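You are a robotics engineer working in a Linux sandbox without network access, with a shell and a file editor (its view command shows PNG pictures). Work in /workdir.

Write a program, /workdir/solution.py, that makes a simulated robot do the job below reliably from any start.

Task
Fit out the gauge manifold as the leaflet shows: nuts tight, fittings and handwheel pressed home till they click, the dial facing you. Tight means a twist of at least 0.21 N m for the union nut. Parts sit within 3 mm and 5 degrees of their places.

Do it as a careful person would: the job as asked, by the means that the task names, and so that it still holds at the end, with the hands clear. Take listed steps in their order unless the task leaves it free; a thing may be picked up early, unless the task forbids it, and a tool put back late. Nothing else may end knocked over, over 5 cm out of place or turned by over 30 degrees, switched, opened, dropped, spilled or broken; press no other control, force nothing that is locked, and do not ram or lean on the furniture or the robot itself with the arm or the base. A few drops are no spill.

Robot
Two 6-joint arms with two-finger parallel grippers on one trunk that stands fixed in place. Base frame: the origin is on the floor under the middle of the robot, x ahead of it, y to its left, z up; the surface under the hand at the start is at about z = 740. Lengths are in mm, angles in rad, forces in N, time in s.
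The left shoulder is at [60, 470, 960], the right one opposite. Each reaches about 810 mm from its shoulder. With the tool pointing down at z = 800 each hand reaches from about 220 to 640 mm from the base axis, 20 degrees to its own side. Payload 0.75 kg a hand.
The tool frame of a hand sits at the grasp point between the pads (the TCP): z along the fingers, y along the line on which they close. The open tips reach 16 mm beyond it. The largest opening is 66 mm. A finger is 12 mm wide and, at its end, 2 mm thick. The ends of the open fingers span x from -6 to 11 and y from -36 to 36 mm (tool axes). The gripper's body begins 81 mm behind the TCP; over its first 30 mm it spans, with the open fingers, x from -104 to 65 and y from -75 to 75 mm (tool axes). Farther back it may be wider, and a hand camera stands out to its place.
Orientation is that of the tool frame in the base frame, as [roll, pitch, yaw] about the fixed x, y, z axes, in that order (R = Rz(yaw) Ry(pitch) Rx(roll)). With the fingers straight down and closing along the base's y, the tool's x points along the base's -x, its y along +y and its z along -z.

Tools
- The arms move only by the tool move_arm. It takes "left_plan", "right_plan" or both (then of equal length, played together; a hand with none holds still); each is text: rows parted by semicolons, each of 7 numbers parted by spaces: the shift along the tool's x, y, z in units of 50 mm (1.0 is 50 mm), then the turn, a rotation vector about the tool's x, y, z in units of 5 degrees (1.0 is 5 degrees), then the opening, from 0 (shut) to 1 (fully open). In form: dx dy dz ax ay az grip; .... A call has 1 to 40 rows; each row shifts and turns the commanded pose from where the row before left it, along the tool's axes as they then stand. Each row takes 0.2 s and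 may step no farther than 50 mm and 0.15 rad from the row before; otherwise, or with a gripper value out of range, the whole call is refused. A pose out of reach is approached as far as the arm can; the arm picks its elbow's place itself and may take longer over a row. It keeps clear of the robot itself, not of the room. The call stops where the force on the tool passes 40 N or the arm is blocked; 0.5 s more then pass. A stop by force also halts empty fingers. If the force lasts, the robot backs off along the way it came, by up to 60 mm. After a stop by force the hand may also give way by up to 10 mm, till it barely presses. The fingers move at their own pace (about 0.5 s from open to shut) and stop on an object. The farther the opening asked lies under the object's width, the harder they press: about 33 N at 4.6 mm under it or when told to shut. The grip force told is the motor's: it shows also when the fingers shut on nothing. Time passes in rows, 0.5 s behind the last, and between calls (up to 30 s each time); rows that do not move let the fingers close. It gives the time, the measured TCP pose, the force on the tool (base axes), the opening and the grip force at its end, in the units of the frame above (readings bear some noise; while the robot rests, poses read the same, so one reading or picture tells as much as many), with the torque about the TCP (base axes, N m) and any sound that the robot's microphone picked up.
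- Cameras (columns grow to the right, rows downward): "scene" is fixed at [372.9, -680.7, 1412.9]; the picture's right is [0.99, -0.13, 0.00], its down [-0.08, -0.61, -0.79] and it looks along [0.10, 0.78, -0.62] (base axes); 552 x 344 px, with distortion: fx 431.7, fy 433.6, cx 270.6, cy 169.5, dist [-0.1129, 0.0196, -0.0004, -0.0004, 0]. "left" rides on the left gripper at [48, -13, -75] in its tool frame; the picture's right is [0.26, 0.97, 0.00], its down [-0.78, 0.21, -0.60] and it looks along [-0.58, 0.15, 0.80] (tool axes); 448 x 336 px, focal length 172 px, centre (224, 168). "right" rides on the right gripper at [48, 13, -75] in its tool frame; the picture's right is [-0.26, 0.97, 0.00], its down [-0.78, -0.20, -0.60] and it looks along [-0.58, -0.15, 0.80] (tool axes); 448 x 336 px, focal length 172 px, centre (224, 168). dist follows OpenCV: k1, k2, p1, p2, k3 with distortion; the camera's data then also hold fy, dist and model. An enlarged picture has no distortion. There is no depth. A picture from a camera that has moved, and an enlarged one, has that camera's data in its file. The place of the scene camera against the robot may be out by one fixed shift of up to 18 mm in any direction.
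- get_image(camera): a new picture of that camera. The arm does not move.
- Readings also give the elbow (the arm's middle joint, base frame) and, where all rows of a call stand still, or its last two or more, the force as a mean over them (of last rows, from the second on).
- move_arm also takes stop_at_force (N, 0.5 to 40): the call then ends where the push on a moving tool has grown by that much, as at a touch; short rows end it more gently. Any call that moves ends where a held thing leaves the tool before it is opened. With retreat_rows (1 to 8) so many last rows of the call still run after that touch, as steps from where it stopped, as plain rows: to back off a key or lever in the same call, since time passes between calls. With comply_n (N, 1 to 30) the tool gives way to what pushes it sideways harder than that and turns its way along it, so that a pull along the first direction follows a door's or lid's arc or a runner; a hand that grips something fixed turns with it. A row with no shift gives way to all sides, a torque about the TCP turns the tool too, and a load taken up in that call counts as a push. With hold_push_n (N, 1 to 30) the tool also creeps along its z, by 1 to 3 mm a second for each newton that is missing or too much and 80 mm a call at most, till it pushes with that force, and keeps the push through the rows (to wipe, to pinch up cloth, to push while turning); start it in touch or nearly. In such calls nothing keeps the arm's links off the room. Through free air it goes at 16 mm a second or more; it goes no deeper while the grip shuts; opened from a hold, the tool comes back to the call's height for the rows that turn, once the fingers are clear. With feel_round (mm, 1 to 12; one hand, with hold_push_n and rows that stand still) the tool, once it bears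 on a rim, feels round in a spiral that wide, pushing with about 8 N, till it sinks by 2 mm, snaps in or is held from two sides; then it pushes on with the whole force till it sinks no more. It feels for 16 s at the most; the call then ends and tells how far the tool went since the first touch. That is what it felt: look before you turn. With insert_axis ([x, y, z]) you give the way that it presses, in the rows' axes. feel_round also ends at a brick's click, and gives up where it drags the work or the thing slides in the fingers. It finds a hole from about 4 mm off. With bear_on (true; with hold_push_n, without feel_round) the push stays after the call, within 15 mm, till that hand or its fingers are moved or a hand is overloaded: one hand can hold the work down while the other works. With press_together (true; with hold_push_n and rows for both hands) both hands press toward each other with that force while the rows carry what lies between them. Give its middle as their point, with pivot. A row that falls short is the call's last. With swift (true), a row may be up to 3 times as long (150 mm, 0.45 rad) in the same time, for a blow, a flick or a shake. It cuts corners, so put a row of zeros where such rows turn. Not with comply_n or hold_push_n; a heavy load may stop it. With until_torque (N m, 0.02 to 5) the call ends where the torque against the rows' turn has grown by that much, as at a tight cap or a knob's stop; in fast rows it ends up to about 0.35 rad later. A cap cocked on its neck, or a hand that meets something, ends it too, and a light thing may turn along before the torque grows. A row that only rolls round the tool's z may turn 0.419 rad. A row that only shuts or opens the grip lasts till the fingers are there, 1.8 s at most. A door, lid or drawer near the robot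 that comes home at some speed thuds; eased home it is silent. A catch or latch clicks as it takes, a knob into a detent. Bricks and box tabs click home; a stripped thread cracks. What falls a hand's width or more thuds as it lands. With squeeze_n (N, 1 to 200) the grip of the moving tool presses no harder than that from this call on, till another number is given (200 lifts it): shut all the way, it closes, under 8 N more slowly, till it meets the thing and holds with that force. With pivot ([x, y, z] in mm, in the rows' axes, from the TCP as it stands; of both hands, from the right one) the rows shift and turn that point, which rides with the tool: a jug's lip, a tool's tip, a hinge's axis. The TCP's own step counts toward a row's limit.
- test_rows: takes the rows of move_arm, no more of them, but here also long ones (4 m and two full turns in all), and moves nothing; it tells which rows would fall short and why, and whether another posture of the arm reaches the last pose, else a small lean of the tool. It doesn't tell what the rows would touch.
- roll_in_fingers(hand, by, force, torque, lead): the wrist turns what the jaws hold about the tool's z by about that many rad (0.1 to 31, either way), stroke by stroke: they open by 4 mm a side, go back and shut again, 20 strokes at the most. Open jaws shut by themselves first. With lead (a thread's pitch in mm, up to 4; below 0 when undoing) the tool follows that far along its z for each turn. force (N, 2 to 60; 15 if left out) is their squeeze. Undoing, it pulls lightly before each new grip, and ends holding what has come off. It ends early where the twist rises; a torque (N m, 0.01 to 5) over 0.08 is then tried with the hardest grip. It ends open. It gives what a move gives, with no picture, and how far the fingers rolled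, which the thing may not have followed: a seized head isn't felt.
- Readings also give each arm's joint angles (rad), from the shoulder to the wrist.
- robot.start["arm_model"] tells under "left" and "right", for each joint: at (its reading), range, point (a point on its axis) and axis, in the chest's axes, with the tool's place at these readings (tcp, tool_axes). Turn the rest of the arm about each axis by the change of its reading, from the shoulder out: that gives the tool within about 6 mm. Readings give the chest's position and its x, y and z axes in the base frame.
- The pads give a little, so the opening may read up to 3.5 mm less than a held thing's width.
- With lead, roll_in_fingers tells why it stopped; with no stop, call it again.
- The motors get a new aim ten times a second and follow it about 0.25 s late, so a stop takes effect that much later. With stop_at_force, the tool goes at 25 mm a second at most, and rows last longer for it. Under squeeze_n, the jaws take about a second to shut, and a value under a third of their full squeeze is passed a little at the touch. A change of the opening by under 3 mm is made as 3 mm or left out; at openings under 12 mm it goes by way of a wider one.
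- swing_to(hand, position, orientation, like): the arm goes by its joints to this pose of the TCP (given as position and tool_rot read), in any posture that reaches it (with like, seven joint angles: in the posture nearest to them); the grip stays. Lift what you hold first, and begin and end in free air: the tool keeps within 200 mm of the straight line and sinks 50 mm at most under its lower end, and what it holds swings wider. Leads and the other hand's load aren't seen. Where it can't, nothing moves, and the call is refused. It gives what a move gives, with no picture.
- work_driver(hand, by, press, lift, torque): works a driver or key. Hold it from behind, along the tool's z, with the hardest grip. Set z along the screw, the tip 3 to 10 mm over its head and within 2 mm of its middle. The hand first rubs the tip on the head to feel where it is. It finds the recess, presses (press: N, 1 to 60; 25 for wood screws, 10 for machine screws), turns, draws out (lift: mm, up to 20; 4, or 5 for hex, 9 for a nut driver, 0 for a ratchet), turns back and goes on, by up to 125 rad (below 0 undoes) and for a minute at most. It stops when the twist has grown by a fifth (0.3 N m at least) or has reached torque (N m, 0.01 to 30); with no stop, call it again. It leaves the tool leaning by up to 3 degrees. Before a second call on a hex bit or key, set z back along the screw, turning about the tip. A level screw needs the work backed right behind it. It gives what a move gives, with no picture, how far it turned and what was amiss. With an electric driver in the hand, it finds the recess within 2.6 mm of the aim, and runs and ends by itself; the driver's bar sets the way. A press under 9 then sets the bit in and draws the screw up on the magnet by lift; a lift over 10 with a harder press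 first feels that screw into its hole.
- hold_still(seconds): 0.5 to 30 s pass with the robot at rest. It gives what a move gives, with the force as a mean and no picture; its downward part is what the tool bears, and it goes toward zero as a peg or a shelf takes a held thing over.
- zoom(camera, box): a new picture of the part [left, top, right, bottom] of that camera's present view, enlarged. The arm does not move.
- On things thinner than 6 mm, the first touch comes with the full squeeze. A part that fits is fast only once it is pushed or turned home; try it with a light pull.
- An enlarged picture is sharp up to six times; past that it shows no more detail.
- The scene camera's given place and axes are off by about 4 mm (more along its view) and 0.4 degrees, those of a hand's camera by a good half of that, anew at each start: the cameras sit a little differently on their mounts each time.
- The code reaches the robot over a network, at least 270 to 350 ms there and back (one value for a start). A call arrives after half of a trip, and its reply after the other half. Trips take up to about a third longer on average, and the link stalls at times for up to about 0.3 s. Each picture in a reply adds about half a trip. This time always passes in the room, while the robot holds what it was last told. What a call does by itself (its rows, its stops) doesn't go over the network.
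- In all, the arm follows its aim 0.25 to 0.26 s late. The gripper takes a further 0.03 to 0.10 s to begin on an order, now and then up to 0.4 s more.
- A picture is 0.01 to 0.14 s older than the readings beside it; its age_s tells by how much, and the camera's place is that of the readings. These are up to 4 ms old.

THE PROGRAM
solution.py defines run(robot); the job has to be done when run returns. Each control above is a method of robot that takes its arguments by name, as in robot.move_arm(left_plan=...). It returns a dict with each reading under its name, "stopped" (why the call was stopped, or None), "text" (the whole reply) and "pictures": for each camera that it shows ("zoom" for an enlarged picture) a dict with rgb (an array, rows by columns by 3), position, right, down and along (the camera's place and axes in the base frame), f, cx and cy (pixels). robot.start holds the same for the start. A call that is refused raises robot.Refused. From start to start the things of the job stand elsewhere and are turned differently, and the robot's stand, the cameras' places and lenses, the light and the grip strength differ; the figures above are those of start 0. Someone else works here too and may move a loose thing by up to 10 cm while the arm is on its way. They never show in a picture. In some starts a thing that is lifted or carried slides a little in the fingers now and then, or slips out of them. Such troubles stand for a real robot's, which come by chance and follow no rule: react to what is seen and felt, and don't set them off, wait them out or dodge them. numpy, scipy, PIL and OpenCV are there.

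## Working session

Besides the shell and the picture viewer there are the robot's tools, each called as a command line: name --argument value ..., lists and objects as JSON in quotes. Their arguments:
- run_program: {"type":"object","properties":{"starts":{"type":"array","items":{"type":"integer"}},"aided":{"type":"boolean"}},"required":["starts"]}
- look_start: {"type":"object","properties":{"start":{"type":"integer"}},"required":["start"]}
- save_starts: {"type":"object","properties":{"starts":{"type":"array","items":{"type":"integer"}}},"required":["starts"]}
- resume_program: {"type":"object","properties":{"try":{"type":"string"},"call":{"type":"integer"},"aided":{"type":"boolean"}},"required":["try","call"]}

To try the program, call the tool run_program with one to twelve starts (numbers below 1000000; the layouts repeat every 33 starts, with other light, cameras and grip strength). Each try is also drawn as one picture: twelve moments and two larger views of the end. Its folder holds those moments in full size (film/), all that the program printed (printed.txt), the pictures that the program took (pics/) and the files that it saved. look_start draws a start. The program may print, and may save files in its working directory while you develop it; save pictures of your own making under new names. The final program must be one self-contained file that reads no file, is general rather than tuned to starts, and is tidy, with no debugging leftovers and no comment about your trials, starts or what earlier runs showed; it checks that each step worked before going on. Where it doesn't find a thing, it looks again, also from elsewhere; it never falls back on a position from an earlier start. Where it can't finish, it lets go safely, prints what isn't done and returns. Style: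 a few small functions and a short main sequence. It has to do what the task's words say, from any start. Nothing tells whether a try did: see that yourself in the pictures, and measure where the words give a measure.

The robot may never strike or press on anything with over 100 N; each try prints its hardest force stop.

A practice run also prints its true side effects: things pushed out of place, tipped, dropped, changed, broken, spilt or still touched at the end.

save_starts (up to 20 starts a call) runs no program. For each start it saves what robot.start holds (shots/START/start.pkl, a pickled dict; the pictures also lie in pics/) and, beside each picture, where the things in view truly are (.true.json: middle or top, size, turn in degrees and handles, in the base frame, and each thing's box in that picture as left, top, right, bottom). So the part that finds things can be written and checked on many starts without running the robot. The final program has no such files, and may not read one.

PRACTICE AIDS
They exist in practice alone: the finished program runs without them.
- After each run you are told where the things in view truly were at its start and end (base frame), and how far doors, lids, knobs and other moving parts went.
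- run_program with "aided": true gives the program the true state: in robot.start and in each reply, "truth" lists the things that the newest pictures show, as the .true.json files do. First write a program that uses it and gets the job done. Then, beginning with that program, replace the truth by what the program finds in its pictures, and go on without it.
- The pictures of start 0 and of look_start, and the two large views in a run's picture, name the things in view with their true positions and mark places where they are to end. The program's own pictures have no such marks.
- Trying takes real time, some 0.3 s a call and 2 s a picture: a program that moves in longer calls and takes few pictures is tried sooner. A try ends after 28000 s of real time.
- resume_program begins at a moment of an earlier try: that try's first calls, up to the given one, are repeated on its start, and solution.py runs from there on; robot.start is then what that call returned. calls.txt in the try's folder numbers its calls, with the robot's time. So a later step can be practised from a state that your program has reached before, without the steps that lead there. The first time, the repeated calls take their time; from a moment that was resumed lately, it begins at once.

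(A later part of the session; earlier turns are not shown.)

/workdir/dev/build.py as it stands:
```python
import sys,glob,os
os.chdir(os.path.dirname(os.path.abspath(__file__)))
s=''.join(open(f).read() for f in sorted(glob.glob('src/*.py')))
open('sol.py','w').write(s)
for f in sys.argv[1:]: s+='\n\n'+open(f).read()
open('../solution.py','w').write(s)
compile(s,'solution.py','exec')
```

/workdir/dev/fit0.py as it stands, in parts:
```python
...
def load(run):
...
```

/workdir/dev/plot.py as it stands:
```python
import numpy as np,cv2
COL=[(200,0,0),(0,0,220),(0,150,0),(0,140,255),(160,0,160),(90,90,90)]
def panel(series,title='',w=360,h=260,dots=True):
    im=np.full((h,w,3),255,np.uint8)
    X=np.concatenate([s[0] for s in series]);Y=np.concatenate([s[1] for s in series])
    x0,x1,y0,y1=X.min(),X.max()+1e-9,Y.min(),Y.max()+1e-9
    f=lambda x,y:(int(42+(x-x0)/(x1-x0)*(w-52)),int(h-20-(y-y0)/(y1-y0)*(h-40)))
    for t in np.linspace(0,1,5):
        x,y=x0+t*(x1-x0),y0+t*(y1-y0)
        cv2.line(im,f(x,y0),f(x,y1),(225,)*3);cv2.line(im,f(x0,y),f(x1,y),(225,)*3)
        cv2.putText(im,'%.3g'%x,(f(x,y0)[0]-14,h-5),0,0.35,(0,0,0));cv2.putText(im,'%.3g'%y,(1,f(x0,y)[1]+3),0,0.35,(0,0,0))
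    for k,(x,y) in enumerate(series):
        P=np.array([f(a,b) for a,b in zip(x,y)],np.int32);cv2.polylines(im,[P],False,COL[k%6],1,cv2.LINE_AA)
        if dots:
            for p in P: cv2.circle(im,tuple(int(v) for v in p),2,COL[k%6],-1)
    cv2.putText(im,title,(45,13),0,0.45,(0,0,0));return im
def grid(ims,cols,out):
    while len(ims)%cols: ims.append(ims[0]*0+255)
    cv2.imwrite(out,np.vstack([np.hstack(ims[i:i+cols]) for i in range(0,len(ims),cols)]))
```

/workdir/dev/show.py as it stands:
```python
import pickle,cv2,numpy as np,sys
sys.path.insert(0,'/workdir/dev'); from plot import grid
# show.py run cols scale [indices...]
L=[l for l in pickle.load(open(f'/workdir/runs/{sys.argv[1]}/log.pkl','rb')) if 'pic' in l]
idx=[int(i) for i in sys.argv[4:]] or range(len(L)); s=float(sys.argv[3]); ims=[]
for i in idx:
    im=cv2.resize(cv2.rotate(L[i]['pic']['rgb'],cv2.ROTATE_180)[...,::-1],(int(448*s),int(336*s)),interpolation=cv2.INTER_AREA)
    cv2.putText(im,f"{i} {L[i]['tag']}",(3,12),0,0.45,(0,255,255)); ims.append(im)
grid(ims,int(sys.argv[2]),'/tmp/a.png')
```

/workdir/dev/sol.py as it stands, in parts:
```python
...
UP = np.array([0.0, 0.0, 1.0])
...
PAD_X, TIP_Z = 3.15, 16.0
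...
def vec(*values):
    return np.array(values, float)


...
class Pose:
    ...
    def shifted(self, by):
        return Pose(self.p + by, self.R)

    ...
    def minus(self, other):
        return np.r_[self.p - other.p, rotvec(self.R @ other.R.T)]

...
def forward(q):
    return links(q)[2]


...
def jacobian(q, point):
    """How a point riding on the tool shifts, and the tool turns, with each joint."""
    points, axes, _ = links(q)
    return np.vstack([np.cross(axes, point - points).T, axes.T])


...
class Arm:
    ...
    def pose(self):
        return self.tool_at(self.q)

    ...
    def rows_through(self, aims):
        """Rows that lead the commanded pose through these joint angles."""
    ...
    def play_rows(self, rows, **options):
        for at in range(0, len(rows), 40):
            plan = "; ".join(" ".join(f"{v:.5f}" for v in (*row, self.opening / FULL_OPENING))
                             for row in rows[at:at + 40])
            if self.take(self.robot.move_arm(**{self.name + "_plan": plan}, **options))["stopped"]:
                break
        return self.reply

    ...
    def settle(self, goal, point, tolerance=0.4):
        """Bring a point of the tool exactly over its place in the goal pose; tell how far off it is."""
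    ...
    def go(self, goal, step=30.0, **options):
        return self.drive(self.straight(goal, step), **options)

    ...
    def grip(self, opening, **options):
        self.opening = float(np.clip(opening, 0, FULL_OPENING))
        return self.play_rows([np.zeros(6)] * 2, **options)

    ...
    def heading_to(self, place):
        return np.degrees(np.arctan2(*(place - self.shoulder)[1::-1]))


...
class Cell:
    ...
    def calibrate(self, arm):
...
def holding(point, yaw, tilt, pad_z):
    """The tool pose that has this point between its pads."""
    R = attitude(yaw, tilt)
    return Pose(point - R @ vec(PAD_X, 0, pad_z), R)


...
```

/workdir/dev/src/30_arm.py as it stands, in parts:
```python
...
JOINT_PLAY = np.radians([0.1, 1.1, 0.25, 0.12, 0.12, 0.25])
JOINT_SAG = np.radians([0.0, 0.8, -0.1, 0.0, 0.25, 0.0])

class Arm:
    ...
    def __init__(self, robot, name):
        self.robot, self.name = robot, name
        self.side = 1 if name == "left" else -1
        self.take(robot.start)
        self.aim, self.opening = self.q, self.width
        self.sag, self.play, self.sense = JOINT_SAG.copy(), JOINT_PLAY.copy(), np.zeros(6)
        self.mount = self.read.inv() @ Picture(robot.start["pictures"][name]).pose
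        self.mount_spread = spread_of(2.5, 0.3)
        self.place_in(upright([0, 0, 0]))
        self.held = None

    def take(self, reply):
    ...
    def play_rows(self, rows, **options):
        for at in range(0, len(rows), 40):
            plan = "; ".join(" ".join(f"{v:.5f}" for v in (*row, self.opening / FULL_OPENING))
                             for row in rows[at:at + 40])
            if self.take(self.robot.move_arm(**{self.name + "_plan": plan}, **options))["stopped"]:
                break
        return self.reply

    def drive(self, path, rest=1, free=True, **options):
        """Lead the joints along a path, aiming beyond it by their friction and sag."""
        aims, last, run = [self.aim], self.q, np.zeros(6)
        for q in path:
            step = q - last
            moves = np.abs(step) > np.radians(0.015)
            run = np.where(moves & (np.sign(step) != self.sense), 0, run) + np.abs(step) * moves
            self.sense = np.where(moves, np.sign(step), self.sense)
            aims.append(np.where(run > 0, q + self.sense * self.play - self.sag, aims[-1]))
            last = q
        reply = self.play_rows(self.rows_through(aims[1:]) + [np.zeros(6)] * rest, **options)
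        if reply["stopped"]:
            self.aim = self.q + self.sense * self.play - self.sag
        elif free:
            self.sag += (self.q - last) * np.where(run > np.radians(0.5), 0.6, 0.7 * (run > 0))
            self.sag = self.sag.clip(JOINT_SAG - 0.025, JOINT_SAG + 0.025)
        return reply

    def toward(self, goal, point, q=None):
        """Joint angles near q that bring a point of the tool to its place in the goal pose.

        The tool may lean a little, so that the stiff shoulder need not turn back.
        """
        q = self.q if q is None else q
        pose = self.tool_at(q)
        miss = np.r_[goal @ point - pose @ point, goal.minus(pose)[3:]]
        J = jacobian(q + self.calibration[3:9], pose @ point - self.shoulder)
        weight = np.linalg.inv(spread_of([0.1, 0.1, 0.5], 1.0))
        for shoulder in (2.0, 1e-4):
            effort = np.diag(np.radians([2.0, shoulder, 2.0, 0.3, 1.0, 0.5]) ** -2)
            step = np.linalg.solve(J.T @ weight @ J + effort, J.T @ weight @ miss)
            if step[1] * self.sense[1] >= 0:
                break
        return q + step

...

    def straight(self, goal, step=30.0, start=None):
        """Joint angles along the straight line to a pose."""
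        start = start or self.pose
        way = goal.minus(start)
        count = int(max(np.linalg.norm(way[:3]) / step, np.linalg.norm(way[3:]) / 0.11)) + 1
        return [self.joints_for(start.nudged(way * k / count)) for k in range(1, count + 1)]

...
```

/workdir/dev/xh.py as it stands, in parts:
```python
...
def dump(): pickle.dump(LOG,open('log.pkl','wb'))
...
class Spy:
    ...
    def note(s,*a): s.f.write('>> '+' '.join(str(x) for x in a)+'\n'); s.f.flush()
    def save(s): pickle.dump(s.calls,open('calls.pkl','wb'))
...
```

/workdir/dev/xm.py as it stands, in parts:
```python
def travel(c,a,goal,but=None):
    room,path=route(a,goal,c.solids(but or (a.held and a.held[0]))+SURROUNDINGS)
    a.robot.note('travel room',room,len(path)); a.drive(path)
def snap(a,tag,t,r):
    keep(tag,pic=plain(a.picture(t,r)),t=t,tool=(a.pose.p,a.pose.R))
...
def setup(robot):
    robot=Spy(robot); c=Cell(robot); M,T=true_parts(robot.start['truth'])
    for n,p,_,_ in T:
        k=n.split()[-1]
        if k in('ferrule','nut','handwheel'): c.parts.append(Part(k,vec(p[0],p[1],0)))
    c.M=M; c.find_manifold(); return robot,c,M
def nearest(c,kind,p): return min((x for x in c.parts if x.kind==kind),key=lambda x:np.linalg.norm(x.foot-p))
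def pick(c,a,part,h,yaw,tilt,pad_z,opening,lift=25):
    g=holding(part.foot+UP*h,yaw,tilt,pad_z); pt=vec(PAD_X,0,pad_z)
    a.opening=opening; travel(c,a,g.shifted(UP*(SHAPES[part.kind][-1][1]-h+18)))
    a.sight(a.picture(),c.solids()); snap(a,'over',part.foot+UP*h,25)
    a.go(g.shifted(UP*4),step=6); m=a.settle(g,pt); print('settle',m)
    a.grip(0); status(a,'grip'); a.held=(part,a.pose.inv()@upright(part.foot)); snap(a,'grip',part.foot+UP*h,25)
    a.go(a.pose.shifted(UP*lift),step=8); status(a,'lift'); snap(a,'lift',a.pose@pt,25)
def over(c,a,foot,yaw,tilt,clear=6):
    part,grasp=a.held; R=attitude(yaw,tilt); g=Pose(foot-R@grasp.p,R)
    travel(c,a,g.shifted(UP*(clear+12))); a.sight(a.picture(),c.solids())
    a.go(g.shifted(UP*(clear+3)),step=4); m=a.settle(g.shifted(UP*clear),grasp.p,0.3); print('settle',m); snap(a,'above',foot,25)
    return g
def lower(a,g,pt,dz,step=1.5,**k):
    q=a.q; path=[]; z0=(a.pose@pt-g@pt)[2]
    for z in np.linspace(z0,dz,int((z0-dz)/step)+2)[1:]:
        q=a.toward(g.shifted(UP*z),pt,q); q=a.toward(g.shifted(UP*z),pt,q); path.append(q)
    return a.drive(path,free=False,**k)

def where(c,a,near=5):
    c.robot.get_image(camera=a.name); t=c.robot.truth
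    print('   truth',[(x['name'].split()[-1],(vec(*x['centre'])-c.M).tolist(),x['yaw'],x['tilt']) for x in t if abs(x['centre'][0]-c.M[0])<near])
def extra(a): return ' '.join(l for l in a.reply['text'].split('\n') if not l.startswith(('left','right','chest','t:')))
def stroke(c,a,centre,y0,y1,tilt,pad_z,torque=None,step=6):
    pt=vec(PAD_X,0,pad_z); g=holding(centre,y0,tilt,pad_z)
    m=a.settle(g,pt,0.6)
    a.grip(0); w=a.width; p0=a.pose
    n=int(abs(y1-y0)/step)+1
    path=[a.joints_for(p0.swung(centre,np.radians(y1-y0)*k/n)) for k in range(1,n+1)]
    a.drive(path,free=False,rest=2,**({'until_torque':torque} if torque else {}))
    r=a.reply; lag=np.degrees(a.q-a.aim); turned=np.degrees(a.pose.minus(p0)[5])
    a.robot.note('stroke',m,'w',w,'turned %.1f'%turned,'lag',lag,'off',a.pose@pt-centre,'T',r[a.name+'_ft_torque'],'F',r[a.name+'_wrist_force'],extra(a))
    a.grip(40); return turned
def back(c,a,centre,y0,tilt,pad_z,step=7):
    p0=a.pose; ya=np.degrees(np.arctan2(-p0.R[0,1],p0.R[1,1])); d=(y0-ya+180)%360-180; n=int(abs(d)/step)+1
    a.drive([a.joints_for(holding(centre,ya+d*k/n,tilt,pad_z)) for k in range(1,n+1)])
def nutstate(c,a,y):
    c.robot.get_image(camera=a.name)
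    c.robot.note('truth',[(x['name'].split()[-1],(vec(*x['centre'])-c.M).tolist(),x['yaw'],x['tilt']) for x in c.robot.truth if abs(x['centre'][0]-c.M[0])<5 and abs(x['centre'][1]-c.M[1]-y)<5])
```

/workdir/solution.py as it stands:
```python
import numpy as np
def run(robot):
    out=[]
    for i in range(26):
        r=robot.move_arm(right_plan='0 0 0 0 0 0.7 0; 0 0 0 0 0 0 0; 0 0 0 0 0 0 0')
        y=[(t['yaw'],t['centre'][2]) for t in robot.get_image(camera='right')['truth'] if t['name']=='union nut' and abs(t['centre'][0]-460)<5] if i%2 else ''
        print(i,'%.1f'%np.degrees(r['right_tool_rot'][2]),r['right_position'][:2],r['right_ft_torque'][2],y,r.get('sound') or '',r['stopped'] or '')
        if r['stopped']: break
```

```bash
cd /workdir; cat > dev/stiff.py <<'E'
import sys,re,ast; sys.path.insert(0,'/workdir/dev')
from sol import *
from plot import *
X=[];Y=[]
for run in sys.argv[1:]:
    cur={}
    for l in open(f'/workdir/runs/{run}/spy.txt'):
        if l.startswith('#'): cur={'side':'left' if 'left' in l else 'right'}
        elif l.startswith('>> goal') and not cur.get('stop'):
            h=cur['side']; s=1 if h=='left' else -1
            lag=np.array(re.search(r'read-aim \[(.*?)\]',l).group(1).split(),float)
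            q=np.delete(cur[h+'_joint angles'],2)*[-s,1,1,-s,1,-s]
            J=jacobian(q,forward(q).p); W=np.r_[np.array(cur.get(h+'_mean force',cur[h+'_wrist_force']))/1000,cur[h+'_ft_torque']]
            X.append(lag);Y.append(J.T@W)
        elif 'stopped' in l: cur['stop']=1
        elif l.startswith(('left_','right_')):
            k,v=l.split(':',1); cur[k]=ast.literal_eval(v.strip())
X=np.array(X);Y=np.array(Y);ims=[]
for j in range(6):
    k,b=np.polyfit(np.radians(X[:,j]),Y[:,j],1); print(j,'kp %.1f  b %.3f  rms %.3f'%(k,b,np.std(Y[:,j]-k*np.radians(X[:,j])-b)))
    o=np.argsort(X[:,j]); ims.append(panel([(X[o,j],Y[o,j])],'joint %d'%j))
grid(ims,3,'/tmp/p.png')
E
python3 dev/stiff.py 012_start6 013_start6 015_start6 011_start6
```

```text
0 kp 44.2  b 0.025  rms 0.429
1 kp 60.7  b -0.192  rms 1.606
2 kp 143.1  b 0.938  rms 2.392
3 kp 2.6  b 0.027  rms 0.146
4 kp 7.8  b 0.384  rms 1.726
5 kp 2.5  b 0.002  rms 0.045
```

View /tmp/p.png

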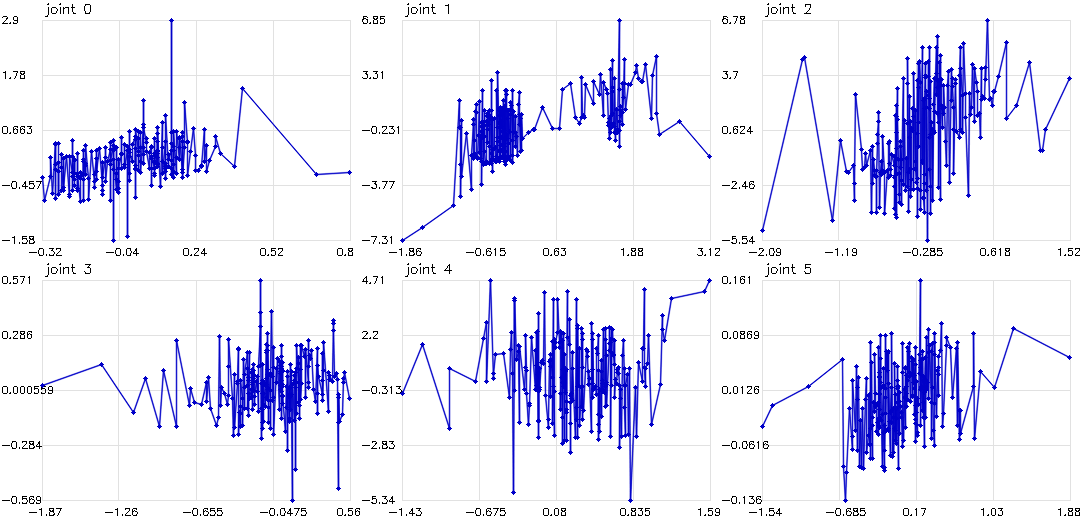

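```bash
cd /workdir; cat > dev/e5.py <<'E'
def run(robot):
    robot,c,M=setup(robot); a=c.arms[1]; c.calibrate(a); out=[]
    KP=vec(100,400,400,20,60,20)
    pt=vec(PAD_X,0,16); a.grip(3)
    for p,tilt,dy in((vec(0,-112,38),0,0),(vec(0,21,38),25,0),(vec(0,21,38),25,30)):
        g=holding(p,a.heading_to(p)+dy,tilt,16); travel(c,a,g.shifted(UP*30)); a.go(g.shifted(UP*8),step=5); a.settle(g.shifted(UP*5),pt)
        lower(a,g,pt,0 if not tilt else 2); base=a.aim.copy(); J=jacobian(a.q,a.pose@pt-a.shoulder)[:3]/1000; x0=a.pose@pt
        for f in list(range(0,34,3)):
            a.play_rows(a.rows_through([base+J.T@vec(0,0,-f)/KP])+[np.zeros(6)]*3); r=a.reply
            F=vec(*r['right_mean force']); out.append(np.r_[f,a.pose@pt-x0,F,np.degrees(a.q-a.aim),J.T@F,r['right_ft_torque']])
        a.go(g.shifted(UP*40))
    np.save('press.npy',out)
E
python3 dev/build.py xh.py xm.py e5.py
```

```text
(no output)
```

run_program --starts '[6]' --aided true

```text
start 6: the program ran to its end; ended at 126 s after 75 calls; force stops 0; side effects: none; picture: runs/017_start6/film.png
truly, at the start (base frame, mm): sealing ferrule middle [505.0, 42.0, 746.0], turned -94.0 degrees; sealing ferrule middle [475.0, 118.0, 746.0], turned 54.0 degrees; sealing ferrule middle [431.0, -76.0, 746.0], turned -143.0 degrees; sealing ferrule middle [404.0, -162.0, 746.0], turned -110.0 degrees; union nut middle [296.0, 97.0, 749.0], turned -69.0 degrees; dial gauge middle [570.0, -140.0, 792.0], turned -90.0 degrees; union nut middle [649.0, -186.0, 749.0], turned -71.0 degrees; vacuum sensor middle [570.0, 0.0, 792.0], turned -90.0 degrees; union nut middle [557.0, -327.0, 749.0], turned 169.0 degrees; vent fitting middle [570.0, -210.0, 779.0], turned -90.0 degrees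; union nut middle [398.0, -301.0, 749.0], turned -172.0 degrees; hose nozzle middle [570.0, -70.0, 783.0], turned -90.0 degrees; valve handwheel middle [310.0, -130.0, 752.0], turned -114.0 degrees
truly, at the end (base frame, mm): sealing ferrule middle [505.0, 42.0, 746.0], turned -94.0 degrees; sealing ferrule middle [475.0, 118.0, 746.0], turned 54.0 degrees; sealing ferrule middle [431.0, -76.0, 746.0], turned -143.0 degrees; sealing ferrule middle [404.0, -162.0, 746.0], turned -110.0 degrees; union nut middle [296.0, 97.0, 749.0], turned -69.0 degrees; dial gauge middle [570.0, -140.0, 792.0], turned -90.0 degrees; union nut middle [649.0, -186.0, 749.0], turned -71.0 degrees; vacuum sensor middle [570.0, 0.0, 792.0], turned -90.0 degrees; union nut middle [557.0, -327.0, 749.0], turned 169.0 degrees; vent fitting middle [570.0, -210.0, 779.0], turned -90.0 degrees; union nut middle [398.0, -301.0, 749.0], turned -172.0 degrees; hose nozzle middle [570.0, -70.0, 783.0], turned -90.0 degrees; valve handwheel middle [310.0, -130.0, 752.0], turned -114.0 degrees; leaflet middle [829.0, -213.0, 873.0], turned -82.0 degrees
```

```bash
cd /workdir; python3 -c "
import numpy as np
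np.set_printoptions(precision=2,suppress=True,linewidth=200)
D=np.load('runs/017_start6/press.npy')
for d in D: print('%2d'%d[0],d[1:4].round(1),d[4:7].round(0),d[7:13],d[13:18].round(1))
"
```

```text
 0 [ 0.3 -0.5 -0.1] [-4. -2.  4.] [ 0.16 -0.4  -0.1  -0.15  0.17 -0.3 ] [ 0.2 -1.1  0.6  0.1  0.9]
 3 [ 0.1  0.1 -0.7] [-8. -5.  4.] [ 0.16 -0.48 -0.3   0.02  0.19 -0.22] [-0.1 -0.2  2.6 -0.   2.1]
 6 [-0.2 -0.1 -0.8] [2. 1. 9.] [ 0.15 -0.71 -0.33 -0.    0.17 -0.22] [ 0.1 -5.  -3.2  0.  -0.5]
 9 [-0.2 -0.2 -0.9] [-1. -1. 10.] [ 0.13 -0.91 -0.43 -0.01  0.18 -0.13] [-0.1 -4.4 -1.8 -0.1  0.4]
12 [ 0.2 -0.  -0.8] [-3. -1. 11.] [ 0.03 -1.09 -0.62  0.24  0.21 -0.15] [ 0.2 -4.8 -1.5  0.1  0.7]
15 [ 0.2 -0.  -0.8] [-1. -1. 14.] [ 0.03 -1.3  -0.73  0.22  0.21 -0.15] [-0.1 -6.2 -2.8 -0.1  0.4]
18 [ 0.2 -0.2 -0.8] [-2. -2. 15.] [ 0.05 -1.5  -0.83  0.09  0.22 -0.04] [-0.2 -6.6 -2.7 -0.1  0.6]
21 [ 0.2 -0.2 -0.8] [ 1. -0. 17.] [ 0.05 -1.71 -0.94  0.07  0.23 -0.04] [-0.3 -8.1 -4.3 -0.1 -0. ]
24 [ 0.2 -0.2 -0.8] [ 4.  3. 20.] [ 0.05 -1.92 -1.05  0.05  0.23 -0.04] [  0.  -10.5  -6.9  -0.   -1. ]
27 [ 0.3 -0.2 -0.8] [-1. -1. 20.] [ 0.05 -2.12 -1.15  0.03  0.24 -0.04] [-0.1 -9.3 -4.3 -0.1  0.4]
30 [ 0.1 -0.3 -0.6] [-4. -3. 19.] [ 0.05 -2.34 -1.28  0.01  0.34 -0.04] [-0.2 -8.3 -2.8 -0.1  1.1]
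33 [ 0.1 -0.3 -0.6] [ 0. -0. 22.] [ 0.05 -2.55 -1.39 -0.01  0.34 -0.04] [ -0.2 -10.7  -5.5  -0.1   0.1]
 0 [ 0.3  0.3 -0.3] [-9. -9.  5.] [-0.18 -0.1  -0.63 -0.36  0.91  0.36] [-0.1 -0.5  3.  -0.   2. ]
 3 [ 0.8  0.8 -0.1] [-3. -4.  5.] [-0.19 -0.36 -0.68 -0.38  0.3   0.35] [-0.5 -1.7  0.4 -0.1  0.6]
 6 [ 0.9  0.7 -0.1] [3. 2. 8.] [-0.18 -0.6  -0.82 -0.5   0.05  0.48] [-0.5 -5.  -3.9 -0.1 -1.4]
 9 [1.1 1.  0. ] [ 0. -1.  7.] [-0.19 -0.82 -1.04 -0.4  -0.18  0.36] [-0.5 -3.8 -2.  -0.1 -0.5]
12 [ 1.   0.9 -0.1] [5. 4. 8.] [-0.14 -1.05 -1.17 -0.71 -0.41  0.64] [-0.5 -5.5 -4.9 -0.1 -1.9]
15 [ 0.8  0.9 -0. ] [6. 4. 9.] [-0.14 -1.31 -1.33 -0.63 -0.57  0.62] [-0.5 -6.4 -5.7 -0.1 -2.2]
18 [ 0.7  0.9 -0. ] [ 4.  3. 10.] [-0.22 -1.55 -1.47 -0.24 -0.82  0.23] [-0.2 -6.3 -5.1 -0.1 -1.9]
21 [ 0.5  0.7 -0.1] [ 6.  5. 10.] [-0.22 -1.8  -1.62 -0.25 -0.96  0.23] [-0.1 -7.3 -6.3 -0.1 -2.4]
24 [ 0.3  0.6 -0. ] [12. 10. 12.] [-0.21 -2.05 -1.78 -0.29 -1.11  0.32] [-0.5 -9.8 -9.9 -0.2 -4.2]
27 [ 0.3  0.6 -0.1] [10.  9. 13.] [-0.22 -2.29 -1.92 -0.25 -1.36  0.21] [ -0.3 -10.   -9.7  -0.1  -3.9]
30 [ 0.2  0.6 -0.1] [12. 10. 15.] [-0.22 -2.54 -2.06 -0.27 -1.61  0.2 ] [ -0.6 -11.1 -10.7  -0.2  -4.4]
33 [ 0.3  0.3 -0.3] [14. 13. 17.] [-0.29 -2.77 -2.18 -0.05 -1.86  0.03] [ -0.2 -12.7 -12.5  -0.1  -5.1]
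 0 [-0.2  0.4  0.1] [2. 0. 7.] [-0.21 -0.44 -0.63 -0.11  0.43  0.21] [-0.9 -4.4 -3.   0.2 -0.9]
 3 [0.1 0.1 0.1] [-2. -2.  8.] [-0.26 -0.68 -0.77  0.26  0.28 -0.1 ] [ 0.  -4.  -1.7  0.2  0. ]
 6 [-0.1  0.3 -0. ] [ 5.  4. 11.] [-0.2  -0.92 -0.9   0.48  0.06 -0.09] [-0.5 -7.3 -6.   0.6 -2. ]
 9 [-0.1 -0.2 -0.1] [ 8.  6. 13.] [-0.18 -1.2  -0.97  0.62 -0.12 -0.09] [-0.6 -8.8 -7.6  0.7 -2.6]
12 [-0.1 -0.1  0.1] [-0.  1. 10.] [-0.05 -1.46 -1.19  0.35 -0.26  0.39] [ 0.5 -5.8 -3.3  0.5 -0.6]
15 [-0.3  0.  -0.1] [11.  9. 14.] [-0.02 -1.72 -1.23  0.7  -0.55  0.26] [ -0.5 -10.2  -9.6   1.   -3.6]
18 [-0.3  0.2 -0.2] [ 7.  7. 14.] [ 0.1  -1.97 -1.36  0.64 -0.82  0.25] [ 0.4 -9.4 -8.   1.  -2.6]
21 [-0.5  0.1  0.1] [ 6.  7. 14.] [ 0.14 -2.28 -1.47  0.8  -0.97  0.11] [ 0.8 -9.7 -7.9  1.1 -2.4]
24 [-1.4  0.1  0. ] [ 4.  6. 14.] [ 0.2  -2.53 -1.62  1.03 -0.91  0.11] [ 1.  -9.3 -7.1  1.1 -2. ]
27 [-1.2 -0.4 -0.3] [ 4.  7. 16.] [ 0.22 -2.7  -1.89  0.98 -0.89  0.05] [  1.3 -10.2  -7.9   1.2  -2.2]
30 [-1.2 -0.4  0.2] [13. 13. 19.] [ 0.22 -3.01 -2.    1.3  -1.06  0.08] [  0.4 -13.8 -12.7   1.5  -4.5]
33 [-1.4 -0.4 -0.1] [15. 16. 22.] [ 0.29 -3.28 -2.05  1.44 -1.34  0.09] [  0.5 -16.1 -15.1   1.8  -5.4]
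```

```bash
cd /workdir
python3 - <<'E'
p='/workdir/dev/src/30_arm.py'; s=open(p).read()
s=s.replace('''JOINT_SAG =''','''JOINT_STIFFNESS = 1000 * vec(43, 265, 227, 10.4, 37, 10.4)
JOINT_SAG =''')
a=s.index('    def drive('); b=s.index('    def toward(')
s=s[:a]+'''    def drive(self, path, rest=1, push=None, **options):
        """Lead the joints along a path, aiming beyond it by their friction and sag.

        With `push`, the tool is in touch with something and presses down with that force.
        """
        aims, last, run = [], self.q, np.zeros(6)
        for q in path:
            step = q - last
            moves = np.abs(step) > np.radians(0.015)
            run = np.where(moves & (np.sign(step) != self.sense), 0, run) + np.abs(step) * moves
            self.sense = np.where(moves, np.sign(step), self.sense)
            load = -(push or 0) * jacobian(q, forward(q).p)[2] / JOINT_STIFFNESS
            unloaded = np.where(run > 0, q + self.sense * self.play - self.sag, self.unloaded)
            aims.append(unloaded + load)
            last, self.unloaded = q, unloaded
        reply = self.play_rows(self.rows_through(aims) + [np.zeros(6)] * rest, **options)
        if push is None and not reply["stopped"]:
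            self.sag += (self.q - last) * np.where(run > np.radians(0.5), 0.6, 0.7 * (run > 0))
            self.sag = self.sag.clip(JOINT_SAG - 0.025, JOINT_SAG + 0.025)
        return reply

'''+s[b:]
s=s.replace('''            if self.take(self.robot.move_arm(**{self.name + "_plan": plan}, **options))["stopped"]:
                break
''','''            if self.take(self.robot.move_arm(**{self.name + "_plan": plan}, **options))["stopped"]:
                self.aim = self.unloaded = self.q
                break
''')
s=s.replace("self.aim, self.opening = self.q, self.width","self.aim, self.unloaded, self.opening = self.q, self.q, self.width")
s=s.replace('''    def straight(''','''    def press(self, goal, point, force, sink=1.0):
        """Push a point of the tool a step down toward its place in the goal pose; tell its height over it."""
        height = (self.pose @ point - goal @ point)[2]
        self.sense[1] = 1
        self.drive([self.toward(goal.shifted(UP * (height - sink)), point)], rest=2, push=force)
        return (self.pose @ point - goal @ point)[2]

    def straight(''')
open(p,'w').write(s)
s=open('/workdir/dev/xm.py').read()
s=s.replace("a.drive(path,free=False,**k)","a.drive(path,push=0,**k)").replace("a.drive(path,free=False,rest=2,","a.drive(path,push=4,rest=2,")
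s=s.replace("    a.grip(40); return turned","    a.drive([a.q],push=0); a.grip(44); return turned")
s+='''
def insert(c,a,g,pt,forces,stop=-99):
    for f in forces:
        h=a.press(g,pt,f); r=a.reply
        a.robot.note('press',f,a.pose@pt-g@pt,'F',r[a.name+'_mean force'][2],'tilt',np.degrees(a.pose.minus(g)[3:]),extra(a))
        if h<stop or 'click' in r['text']: break
def release(a,w,up=20):
    a.drive([a.q],push=0); a.grip(w); a.held=None; a.go(a.pose.shifted(UP*up),step=8)
'''
open('/workdir/dev/xm.py','w').write(s)
E
cat > dev/e4.py <<'E'
def run(robot):
    robot,c,M=setup(robot); a=c.arms[1]; c.calibrate(a)
    port=vec(0,-78,56); yaw=a.heading_to(port)
    f=nearest(c,'ferrule',vec(-56,-62,0))
    pick(c,a,f,9,a.heading_to(f.foot),0,14,30)
    g=over(c,a,port,yaw,0,2.5); pt=a.held[1].p
    insert(c,a,g,pt,[0,0,0,1,2,3,4,6,8,10,12,15,18,21,24,27]); release(a,26); f.foot=port-6*UP; where(c,a)
    n=nearest(c,'nut',vec(-62,-201,0)); 
    globals()['PAD_X']=0.0
    pick(c,a,n,11,a.heading_to(n.foot),0,9,48)
    g=over(c,a,port+6*UP,yaw,0,3); pt=a.held[1].p
    lower(a,g,pt,-5); insert(c,a,g,pt,[0,1,2,3,4,5,5,5]); a.drive([a.q],push=0); a.grip(44); a.held=None
    centre=port+UP*(11-4.3)
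    for i in range(7):
        back(c,a,centre,yaw+85,0,9); t=stroke(c,a,centre,yaw+85,yaw-85,0,9,0.3); nutstate(c,a,-78); centre[2]-=0.7
        if t>-150: break
    n.foot=vec(0,-78,47.7); a.go(a.pose.shifted(UP*30),step=8); snap(a,'nut',port+10*UP,25)
    globals()['PAD_X']=3.15
    h=nearest(c,'hose',vec(0,0,0)); 
    pick(c,a,h,46,a.heading_to(h.foot),22,10,36,lift=45)
    g=over(c,a,vec(0,-78,66.2),yaw,22,3); pt=a.held[1].p
    insert(c,a,g,pt,[0,0,0,1,2,3,3,3]); snap(a,'hose',port+10*UP,25)
    for f in [4]*8+[6,6,8,8,10,10,12,14,16,18,20,22,24,26,28,30]:
        hh=a.press(g,pt,f,2.0); r=a.reply; robot.note('press',f,a.pose@pt-g@pt,'F',r[a.name+'_mean force'][2],'tilt',np.degrees(a.pose.minus(g)[3:]),extra(a))
        if 'click' in r['text']: print(r.keys()); break
    release(a,40,50); h.foot=vec(0,-78,38); where(c,a); snap(a,'hose',port+30*UP,50)
    w=nearest(c,'handwheel',vec(0,0,0)); pick(c,a,w,17,a.heading_to(w.foot),0,10,52)
    g=over(c,a,vec(0,-140,62),yaw-40,0,3); pt=a.held[1].p
    insert(c,a,g,pt,[0,0,0,1,2,3,3,3,4,4,4,4,6,6,8,10,12,14,16,18,20,22,24,26,28,30]); release(a,48,30); where(c,a); snap(a,'wheel',vec(0,-140,62),30)
    dump(); robot.save()
E
python3 dev/build.py xh.py xm.py e4.py
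```

```text
(no output)
```

run_program --starts '[6]' --aided true

```text
start 6: the program ran to its end; ended at 441 s after 269 calls; force stops 0; side effects: none; picture: runs/018_start6/film.png
truly, at the start (base frame, mm): sealing ferrule middle [505.0, 42.0, 746.0], turned -94.0 degrees; sealing ferrule middle [475.0, 118.0, 746.0], turned 54.0 degrees; sealing ferrule middle [431.0, -76.0, 746.0], turned -143.0 degrees; sealing ferrule middle [404.0, -162.0, 746.0], turned -110.0 degrees; union nut middle [296.0, 97.0, 749.0], turned -69.0 degrees; dial gauge middle [570.0, -140.0, 792.0], turned -90.0 degrees; union nut middle [649.0, -186.0, 749.0], turned -71.0 degrees; vacuum sensor middle [570.0, 0.0, 792.0], turned -90.0 degrees; union nut middle [557.0, -327.0, 749.0], turned 169.0 degrees; vent fitting middle [570.0, -210.0, 779.0], turned -90.0 degrees; union nut middle [398.0, -301.0, 749.0], turned -172.0 degrees; hose nozzle middle [570.0, -70.0, 783.0], turned -90.0 degrees; valve handwheel middle [310.0, -130.0, 752.0], turned -114.0 degrees
truly, at the end (base frame, mm): sealing ferrule middle [505.0, 42.0, 746.0], turned -94.0 degrees; sealing ferrule middle [475.0, 118.0, 746.0], turned 54.0 degrees; sealing ferrule middle [431.0, -76.0, 746.0], turned -143.0 degrees; sealing ferrule middle [459.0, -178.0, 797.0], turned -117.0 degrees; union nut middle [296.0, 97.0, 749.0], turned -69.0 degrees; dial gauge middle [570.0, -140.0, 792.0], turned -90.0 degrees; union nut middle [649.0, -186.0, 749.0], turned -71.0 degrees; vacuum sensor middle [570.0, 0.0, 792.0], turned -90.0 degrees; union nut middle [557.0, -327.0, 749.0], turned 169.0 degrees; vent fitting middle [570.0, -210.0, 779.0], turned -90.0 degrees; union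 nut middle [460.0, -178.0, 797.0], turned 35.0 degrees; valve handwheel middle [460.0, -240.0, 802.0], turned -171.0 degrees; leaflet middle [829.0, -213.0, 873.0], turned -82.0 degrees
settle [ 0.26 -0.04  0.45]
grip: t45.7 p[-53.85 -58.84  22.76] w15.0 F[-5.87, -6.17, 1.88] T[0.02, 0.02, -0.05] g32.3 None
lift: t48.1 p[-53.86 -58.67  48.07] w15.0 F[1.7, 0.0, -7.6] T[0.26, -0.22, -0.01] g32.9 None
settle [ 0.35 -0.    0.25]
   truth [('ferrule', [-1.0, -78.0, 57.0], -116.0, 0)]
settle [-0.15 -0.16  0.35]
grip: t107.7 p[ -61.31 -200.49   19.39] w30.3 F[-4.68, -2.96, 1.81] T[0.11, -0.14, -0.1] g32.6 None
lift: t110.0 p[ -59.78 -199.35   46.62] w30.3 F[2.4, 0.7, -8.8] T[0.07, -0.36, 0.04] g32.8 None
settle [-0.23 -0.14 -0.12]
settle [-0.76 -1.12 -5.26]
grip: t288.9 p[109.36  29.35  62.82] w16.5 F[-1.57, -0.17, 13.01] T[0.07, -0.07, 0.04] g32.9 None
lift: t291.7 p[102.87  23.8   67.71] w16.3 F[12.6, 12.2, -20.7] T[0.36, -0.46, 0.1] g32.7 None
settle [-0.27 -0.39 -0.94]
   truth [('ferrule', [-1.0, -78.0, 57.0], -117.0, 0), ('nut', [0.0, -78.0, 57.0], 35.0, 0)]
settle [-0.11  0.35  0.85]
grip: t381.7 p[-147.66  -27.15   26.42] w30.3 F[-5.02, -7.35, 2.62] T[-0.04, 0.1, -0.07] g33.0 None
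lift: t384.1 p[-147.49  -26.11   52.15] w30.3 F[0.8, 1.7, -6.0] T[0.27, -0.28, 0.06] g32.7 None
settle [-0.01 -0.16  0.12]
   truth [('ferrule', [-1.0, -78.0, 57.0], -117.0, 0), ('nut', [0.0, -78.0, 57.0], 35.0, 0), ('handwheel', [0.0, -140.0, 62.0], -171.0, 0)]
```

```bash
cd /workdir; grep '>> \(press\|stroke\|truth\)' runs/018_start6/spy.txt | cut -c4-300 | sed 's/  */ /g'; python3 dev/show.py 018_start6 5 0.7
```

```text
press 0 [-0.43 -0.79 0.94] F 1.87 tilt [-0.44 0.42 -0.08] 
press 0 [-0.27 -0.7 1.04] F 2.44 tilt [-0.42 0.39 -0.08] 
press 0 [ 0.14 -0.38 0.6 ] F 3.34 tilt [-0.3 0.23 -0.08] 
press 1 [ 0.03 -0.46 -0.53] F 3.52 tilt [-0.27 0.18 -0.08] 
press 2 [-0.51 -0.01 -0.84] F 3.15 tilt [-0.15 0.32 -0.16] 
press 3 [-0.35 -1. -1.74] F 4.9 tilt [-0.15 0.29 -0.02] 
press 4 [-0.25 -0.94 -1.8 ] F 5.83 tilt [-0.23 0.4 -0.02] 
press 6 [ 0.09 -0.77 -2.11] F 7.41 tilt [-0.22 0.4 0.35] 
press 8 [-0.04 -0.81 -2.08] F 10.06 tilt [-0.25 0.43 0.38] 
press 10 [-0.16 -0.81 -2.76] F 12.18 tilt [-0.21 0.4 0.37] 
press 12 [-0.23 -0.78 -4.09] F 12.27 tilt [-0.19 0.38 0.38] 
press 15 [-0.21 -0.66 -3.85] F 15.59 tilt [-0.14 0.47 0.34] 
press 18 [-0.22 -0.66 -4.12] F 19.6 tilt [-0.15 0.49 0.34] 
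press 21 [-0.08 -0.57 -4.4 ] F 20.29 tilt [-0.12 0.44 0.34] 
press 24 [-0.15 -1.04 -5.13] F 24.1 tilt [-0.05 0.45 0.26] 
press 27 [ 0.01 -0.93 -5.33] F 26.3 tilt [-0.02 0.4 0.26] 
press 0 [ 0.53 0.37 -4.55] F 3.01 tilt [-0.13 0.14 0.31] 
press 1 [-0.27 0.26 -6.22] F 3.0 tilt [-0.15 0.3 0.28] 
press 2 [-0.38 -1.32 -8.82] F 3.23 tilt [-0.17 0.62 0.27] 
press 3 [ -0.47 -0.48 -10.37] F 3.41 tilt [-0.19 0.63 0.36] 
press 4 [ -0.47 -0.48 -10.37] F 7.49 tilt [-0.19 0.63 0.36] 
press 5 [ -0.19 -0.27 -10.25] F 10.14 tilt [-0.17 0.6 0.36] 
press 5 [ -0.17 -0.29 -10.28] F 10.53 tilt [-0.17 0.6 0.36] 
press 5 [ -0.17 -0.29 -10.28] F 10.35 tilt [-0.17 0.6 0.36] 
stroke [ 0.17 -0.34 0.14] w 30.3 turned -169.8 lag [-0.21 -0.62 -0.9 -0.01 0.08 -0.59] off [ 0.5 -0.96 -1.58] T [-0.2, 0.34, 0.1] F [11.6, 7.6, 12.4] 
truth [('ferrule', [-1.0, -78.0, 57.0], -116.0, 0), ('nut', [0.0, -78.0, 60.0], 28.0, 0)]
stroke [ 0.22 -0.36 0.34] w 30.9 turned -169.7 lag [-0.16 -0.87 -0.43 -0.21 0.42 -0.57] off [ 0.13 -0.74 -1.51] T [-0.07, -0.1, 0.11] F [-5.3, -4.9, 11.1] 
truth [('ferrule', [-1.0, -78.0, 57.0], -116.0, 0), ('nut', [0.0, -78.0, 60.0], -142.0, 0)]
stroke [ 0.04 -0.57 -0.42] w 30.8 turned -169.9 lag [-0.15 1.33 -0.71 0.07 0.29 -0.47] off [ 0.03 -0.65 -0.24] T [0.26, -0.29, 0.03] F [0.8, 0.6, -0.8] 
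truth [('ferrule', [-1.0, -78.0, 57.0], -116.0, 0), ('nut', [0.0, -78.0, 59.0], 49.0, 0)]
stroke [-0.2 -0.45 -0.86] w 30.3 turned -169.5 lag [-0.11 1.87 -1.49 0.03 0.95 -0.67] off [ 0.06 -0.53 0.09] T [-0.43, 0.31, 0.1] F [9.5, 7.6, -3.1] 
truth [('ferrule', [-1.0, -78.0, 57.0], -116.0, 0), ('nut', [0.0, -78.0, 58.0], -122.0, 0)]
stroke [0.3 0.38 1.08] w 30.9 turned -170.0 lag [-0.11 1.85 -1.02 0.26 0.2 -0.59] off [-0.18 -0.7 -1.92] T [0.31, -0.39, 0.03] F [5.3, 3.6, -8.4] 
truth [('ferrule', [-1.0, -78.0, 57.0], -116.0, 0), ('nut', [0.0, -78.0, 58.0], 68.0, 0)]
stroke [-0.41 -0.33 -0.89] w 30.8 turned -45.2 lag [0. 0. 0. 0. 0. 0.] off [-0.29 -0.58 0.29] T [0.21, -0.35, -0.11] F [-7.1, -6.0, -2.9] stopped in row 9 (right hand): the torque grew by the amount asked; the commanded pose is now the measured one
truth [('ferrule', [-1.0, -78.0, 57.0], -117.0, 0), ('nut', [0.0, -78.0, 57.0], 35.0, 0)]
press 0 [-0.72 -1.26 5.43] F -0.57 tilt [ 2.07 -2.52 0.1 ] 
press 0 [-1.07 0.6 7.03] F 0.27 tilt [ 2.02 -2.01 -0.4 ] 
press 0 [-0.23 0.84 8.9 ] F -0.04 tilt [ 1.83 -1.96 -0.29] 
press 1 [-0.99 -0.84 8.76] F -0.26 tilt [ 1.29 -1.7 -0.16] 
press 2 [-2.27 -0.61 7.41] F -0.17 tilt [ 0.95 -1.29 -0.17] 
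press 3 [-4. -0.82 4.37] F 0.15 tilt [ 0.67 -0.71 -0.49] 
press 3 [-3.35 -2.07 0.95] F 0.04 tilt [ 0.01 -0.49 -0.29] 
press 3 [-3.48 -2. -1.14] F 0.2 tilt [-0.12 -0.15 -0.55] 
press 4 [-3.72 -3.04 -6.11] F 1.24 tilt [-0.61 0.22 -0.52] 
press 4 [ -4.54 -2.83 -10.86] F 1.58 tilt [-1.03 0.52 -0.54] 
press 4 [ -5.66 -1.81 -15.61] F 2.74 tilt [-0.93 1.01 -0.72] 
press 4 [ -4.58 -1.9 -19.59] F 1.27 tilt [-1.07 1.19 -0.8 ] 
press 4 [ -4.16 -1.71 -23.04] F 3.59 tilt [-1.14 1.29 -0.81] 
press 4 [ -3.63 -1.24 -26.4 ] F 3.84 tilt [-1.11 1.26 -0.8 ] 
press 4 [ -2.52 -1.48 -29.35] F 3.81 tilt [-1.12 1.17 -0.81] 
press 4 [ -1.92 -1.02 -31.68] F 4.08 tilt [-1.08 1.09 -0.78] 
press 6 [ -2.45 -2.76 -37.04] F 3.69 tilt [-1.58 1.3 -0.63] 
press 6 [ -3.68 -1.8 -41.38] F 4.46 tilt [-1.6 1.48 -0.69] 
press 8 [ -3. -2.08 -44.51] F 5.9 tilt [-1.58 1.46 -0.75] 
press 8 [ -2.42 -1.59 -45.15] F 10.2 tilt [-1.5 1.35 -0.74] 
press 10 [ -1.84 -1.6 -45.41] F 15.34 tilt [-1.5 1.14 -0.69] 
press 10 [ -1.87 -1.57 -45.41] F 14.41 tilt [-1.49 1.15 -0.72] 
press 12 [ -1.54 -1.73 -45.62] F 16.59 tilt [-1.56 0.94 -0.74] 
press 14 [ -1.75 -1.49 -45.14] F 17.15 tilt [-1.38 1.03 -0.76] 
press 16 [ -1.69 -1.44 -45.08] F 18.08 tilt [-1.37 1.02 -0.76] 
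press 18 [ -1.74 -1.74 -45.24] F 20.97 tilt [-1.38 0.99 -0.93] 
press 20 [ -1.81 -1.87 -45.18] F 17.59 tilt [-1.5 0.94 -0.93] 
press 22 [ -1.83 -1.88 -45.19] F 19.31 tilt [-1.48 0.96 -0.92] 
press 24 [ -1.83 -1.88 -45.19] F 21.23 tilt [-1.48 0.96 -0.92] 
press 26 [ -1.91 -1.76 -45.16] F 21.56 tilt [-1.41 1.01 -1. ] 
press 28 [ -1.72 -1.86 -45.21] F 23.09 tilt [-1.44 0.95 -1.02] 
press 30 [ -1.74 -1.86 -45.22] F 22.52 tilt [-1.43 0.96 -1.06] 
press 0 [-0.03 0.21 2.86] F 2.47 tilt [ 0.37 0.86 -0.18] 
press 0 [0.03 0.17 2.38] F 2.62 tilt [0.35 0.89 0.05] 
press 0 [-0.02 0.17 2.29] F 2.51 tilt [0.35 0.9 0.05] 
press 1 [-0.3 -0.07 1.33] F 4.1 tilt [0.36 0.87 0.05] 
press 2 [-0.13 -0.06 -0.54] F 4.37 tilt [0.44 0.73 0.03] 
press 3 [-0.91 -0.71 -2.94] F 4.43 tilt [0.37 0.69 0.07] 
press 3 [-0.58 -0.12 -5.37] F 2.18 tilt [0.38 0.82 0.04] 
press 3 [-0.78 -0.26 -7.23] F 4.25 tilt [0.43 0.75 0.03] 
press 4 [-0.8 -0.25 -9.07] F 2.89 tilt [0.37 0.83 0.04] 
press 4 [ -0.88 -0.22 -11.24] F 2.96 tilt [0.34 0.92 0.03] 
press 4 [ -0.78 -0.12 -11.72] F 5.34 tilt [0.32 0.92 0.07] 
press 4 [ -0.13 -0.04 -11.77] F 6.65 tilt [0.3 0.79 0.12] 
press 6 [ -0.03 0.08 -12.07] F 12.65 tilt [0.36 0.7 0.11] 
press 6 [ 0.04 0.1 -12.03] F 13.6 tilt [0.37 0.69 0.1 ] 
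press 8 [ 0.17 0.45 -11.91] F 14.33 tilt [0.51 0.59 0.05] 
press 10 [ 0.02 0.27 -11.95] F 16.99 tilt [0.52 0.59 0.01] 
press 12 [ 0.03 0.03 -11.89] F 17.76 tilt [0.49 0.46 0.11] 
press 14 [ 0.17 0.07 -12.26] F 18.46 tilt [0.54 0.35 0.11] 
press 16 [ -0.03 -0.08 -12.84] F 20.02 tilt [ 0.53 0.36 -0.01] heard: snap
press 18 [ 0.22 -0.22 -12.75] F 18.87 tilt [0.48 0.29 0.04] 
press 20 [ -0.2 0.09 -12.63] F 21.44 tilt [0.44 0.35 0.09] 
press 22 [ -0.32 0.06 -12.71] F 21.73 tilt [0.43 0.38 0.09] 
press 24 [ -0.2 0.09 -12.63] F 25.25 tilt [0.44 0.35 0.09] 
press 26 [ -0.21 0.12 -12.62] F 24.92 tilt [0.44 0.35 0.09] 
press 28 [ -0. 0.17 -13.26] F 30.5 tilt [0.45 0.32 0.09] 
press 30 [ 0.01 0.17 -12.81] F 32.09 tilt [0.43 0.27 0.04] 
```

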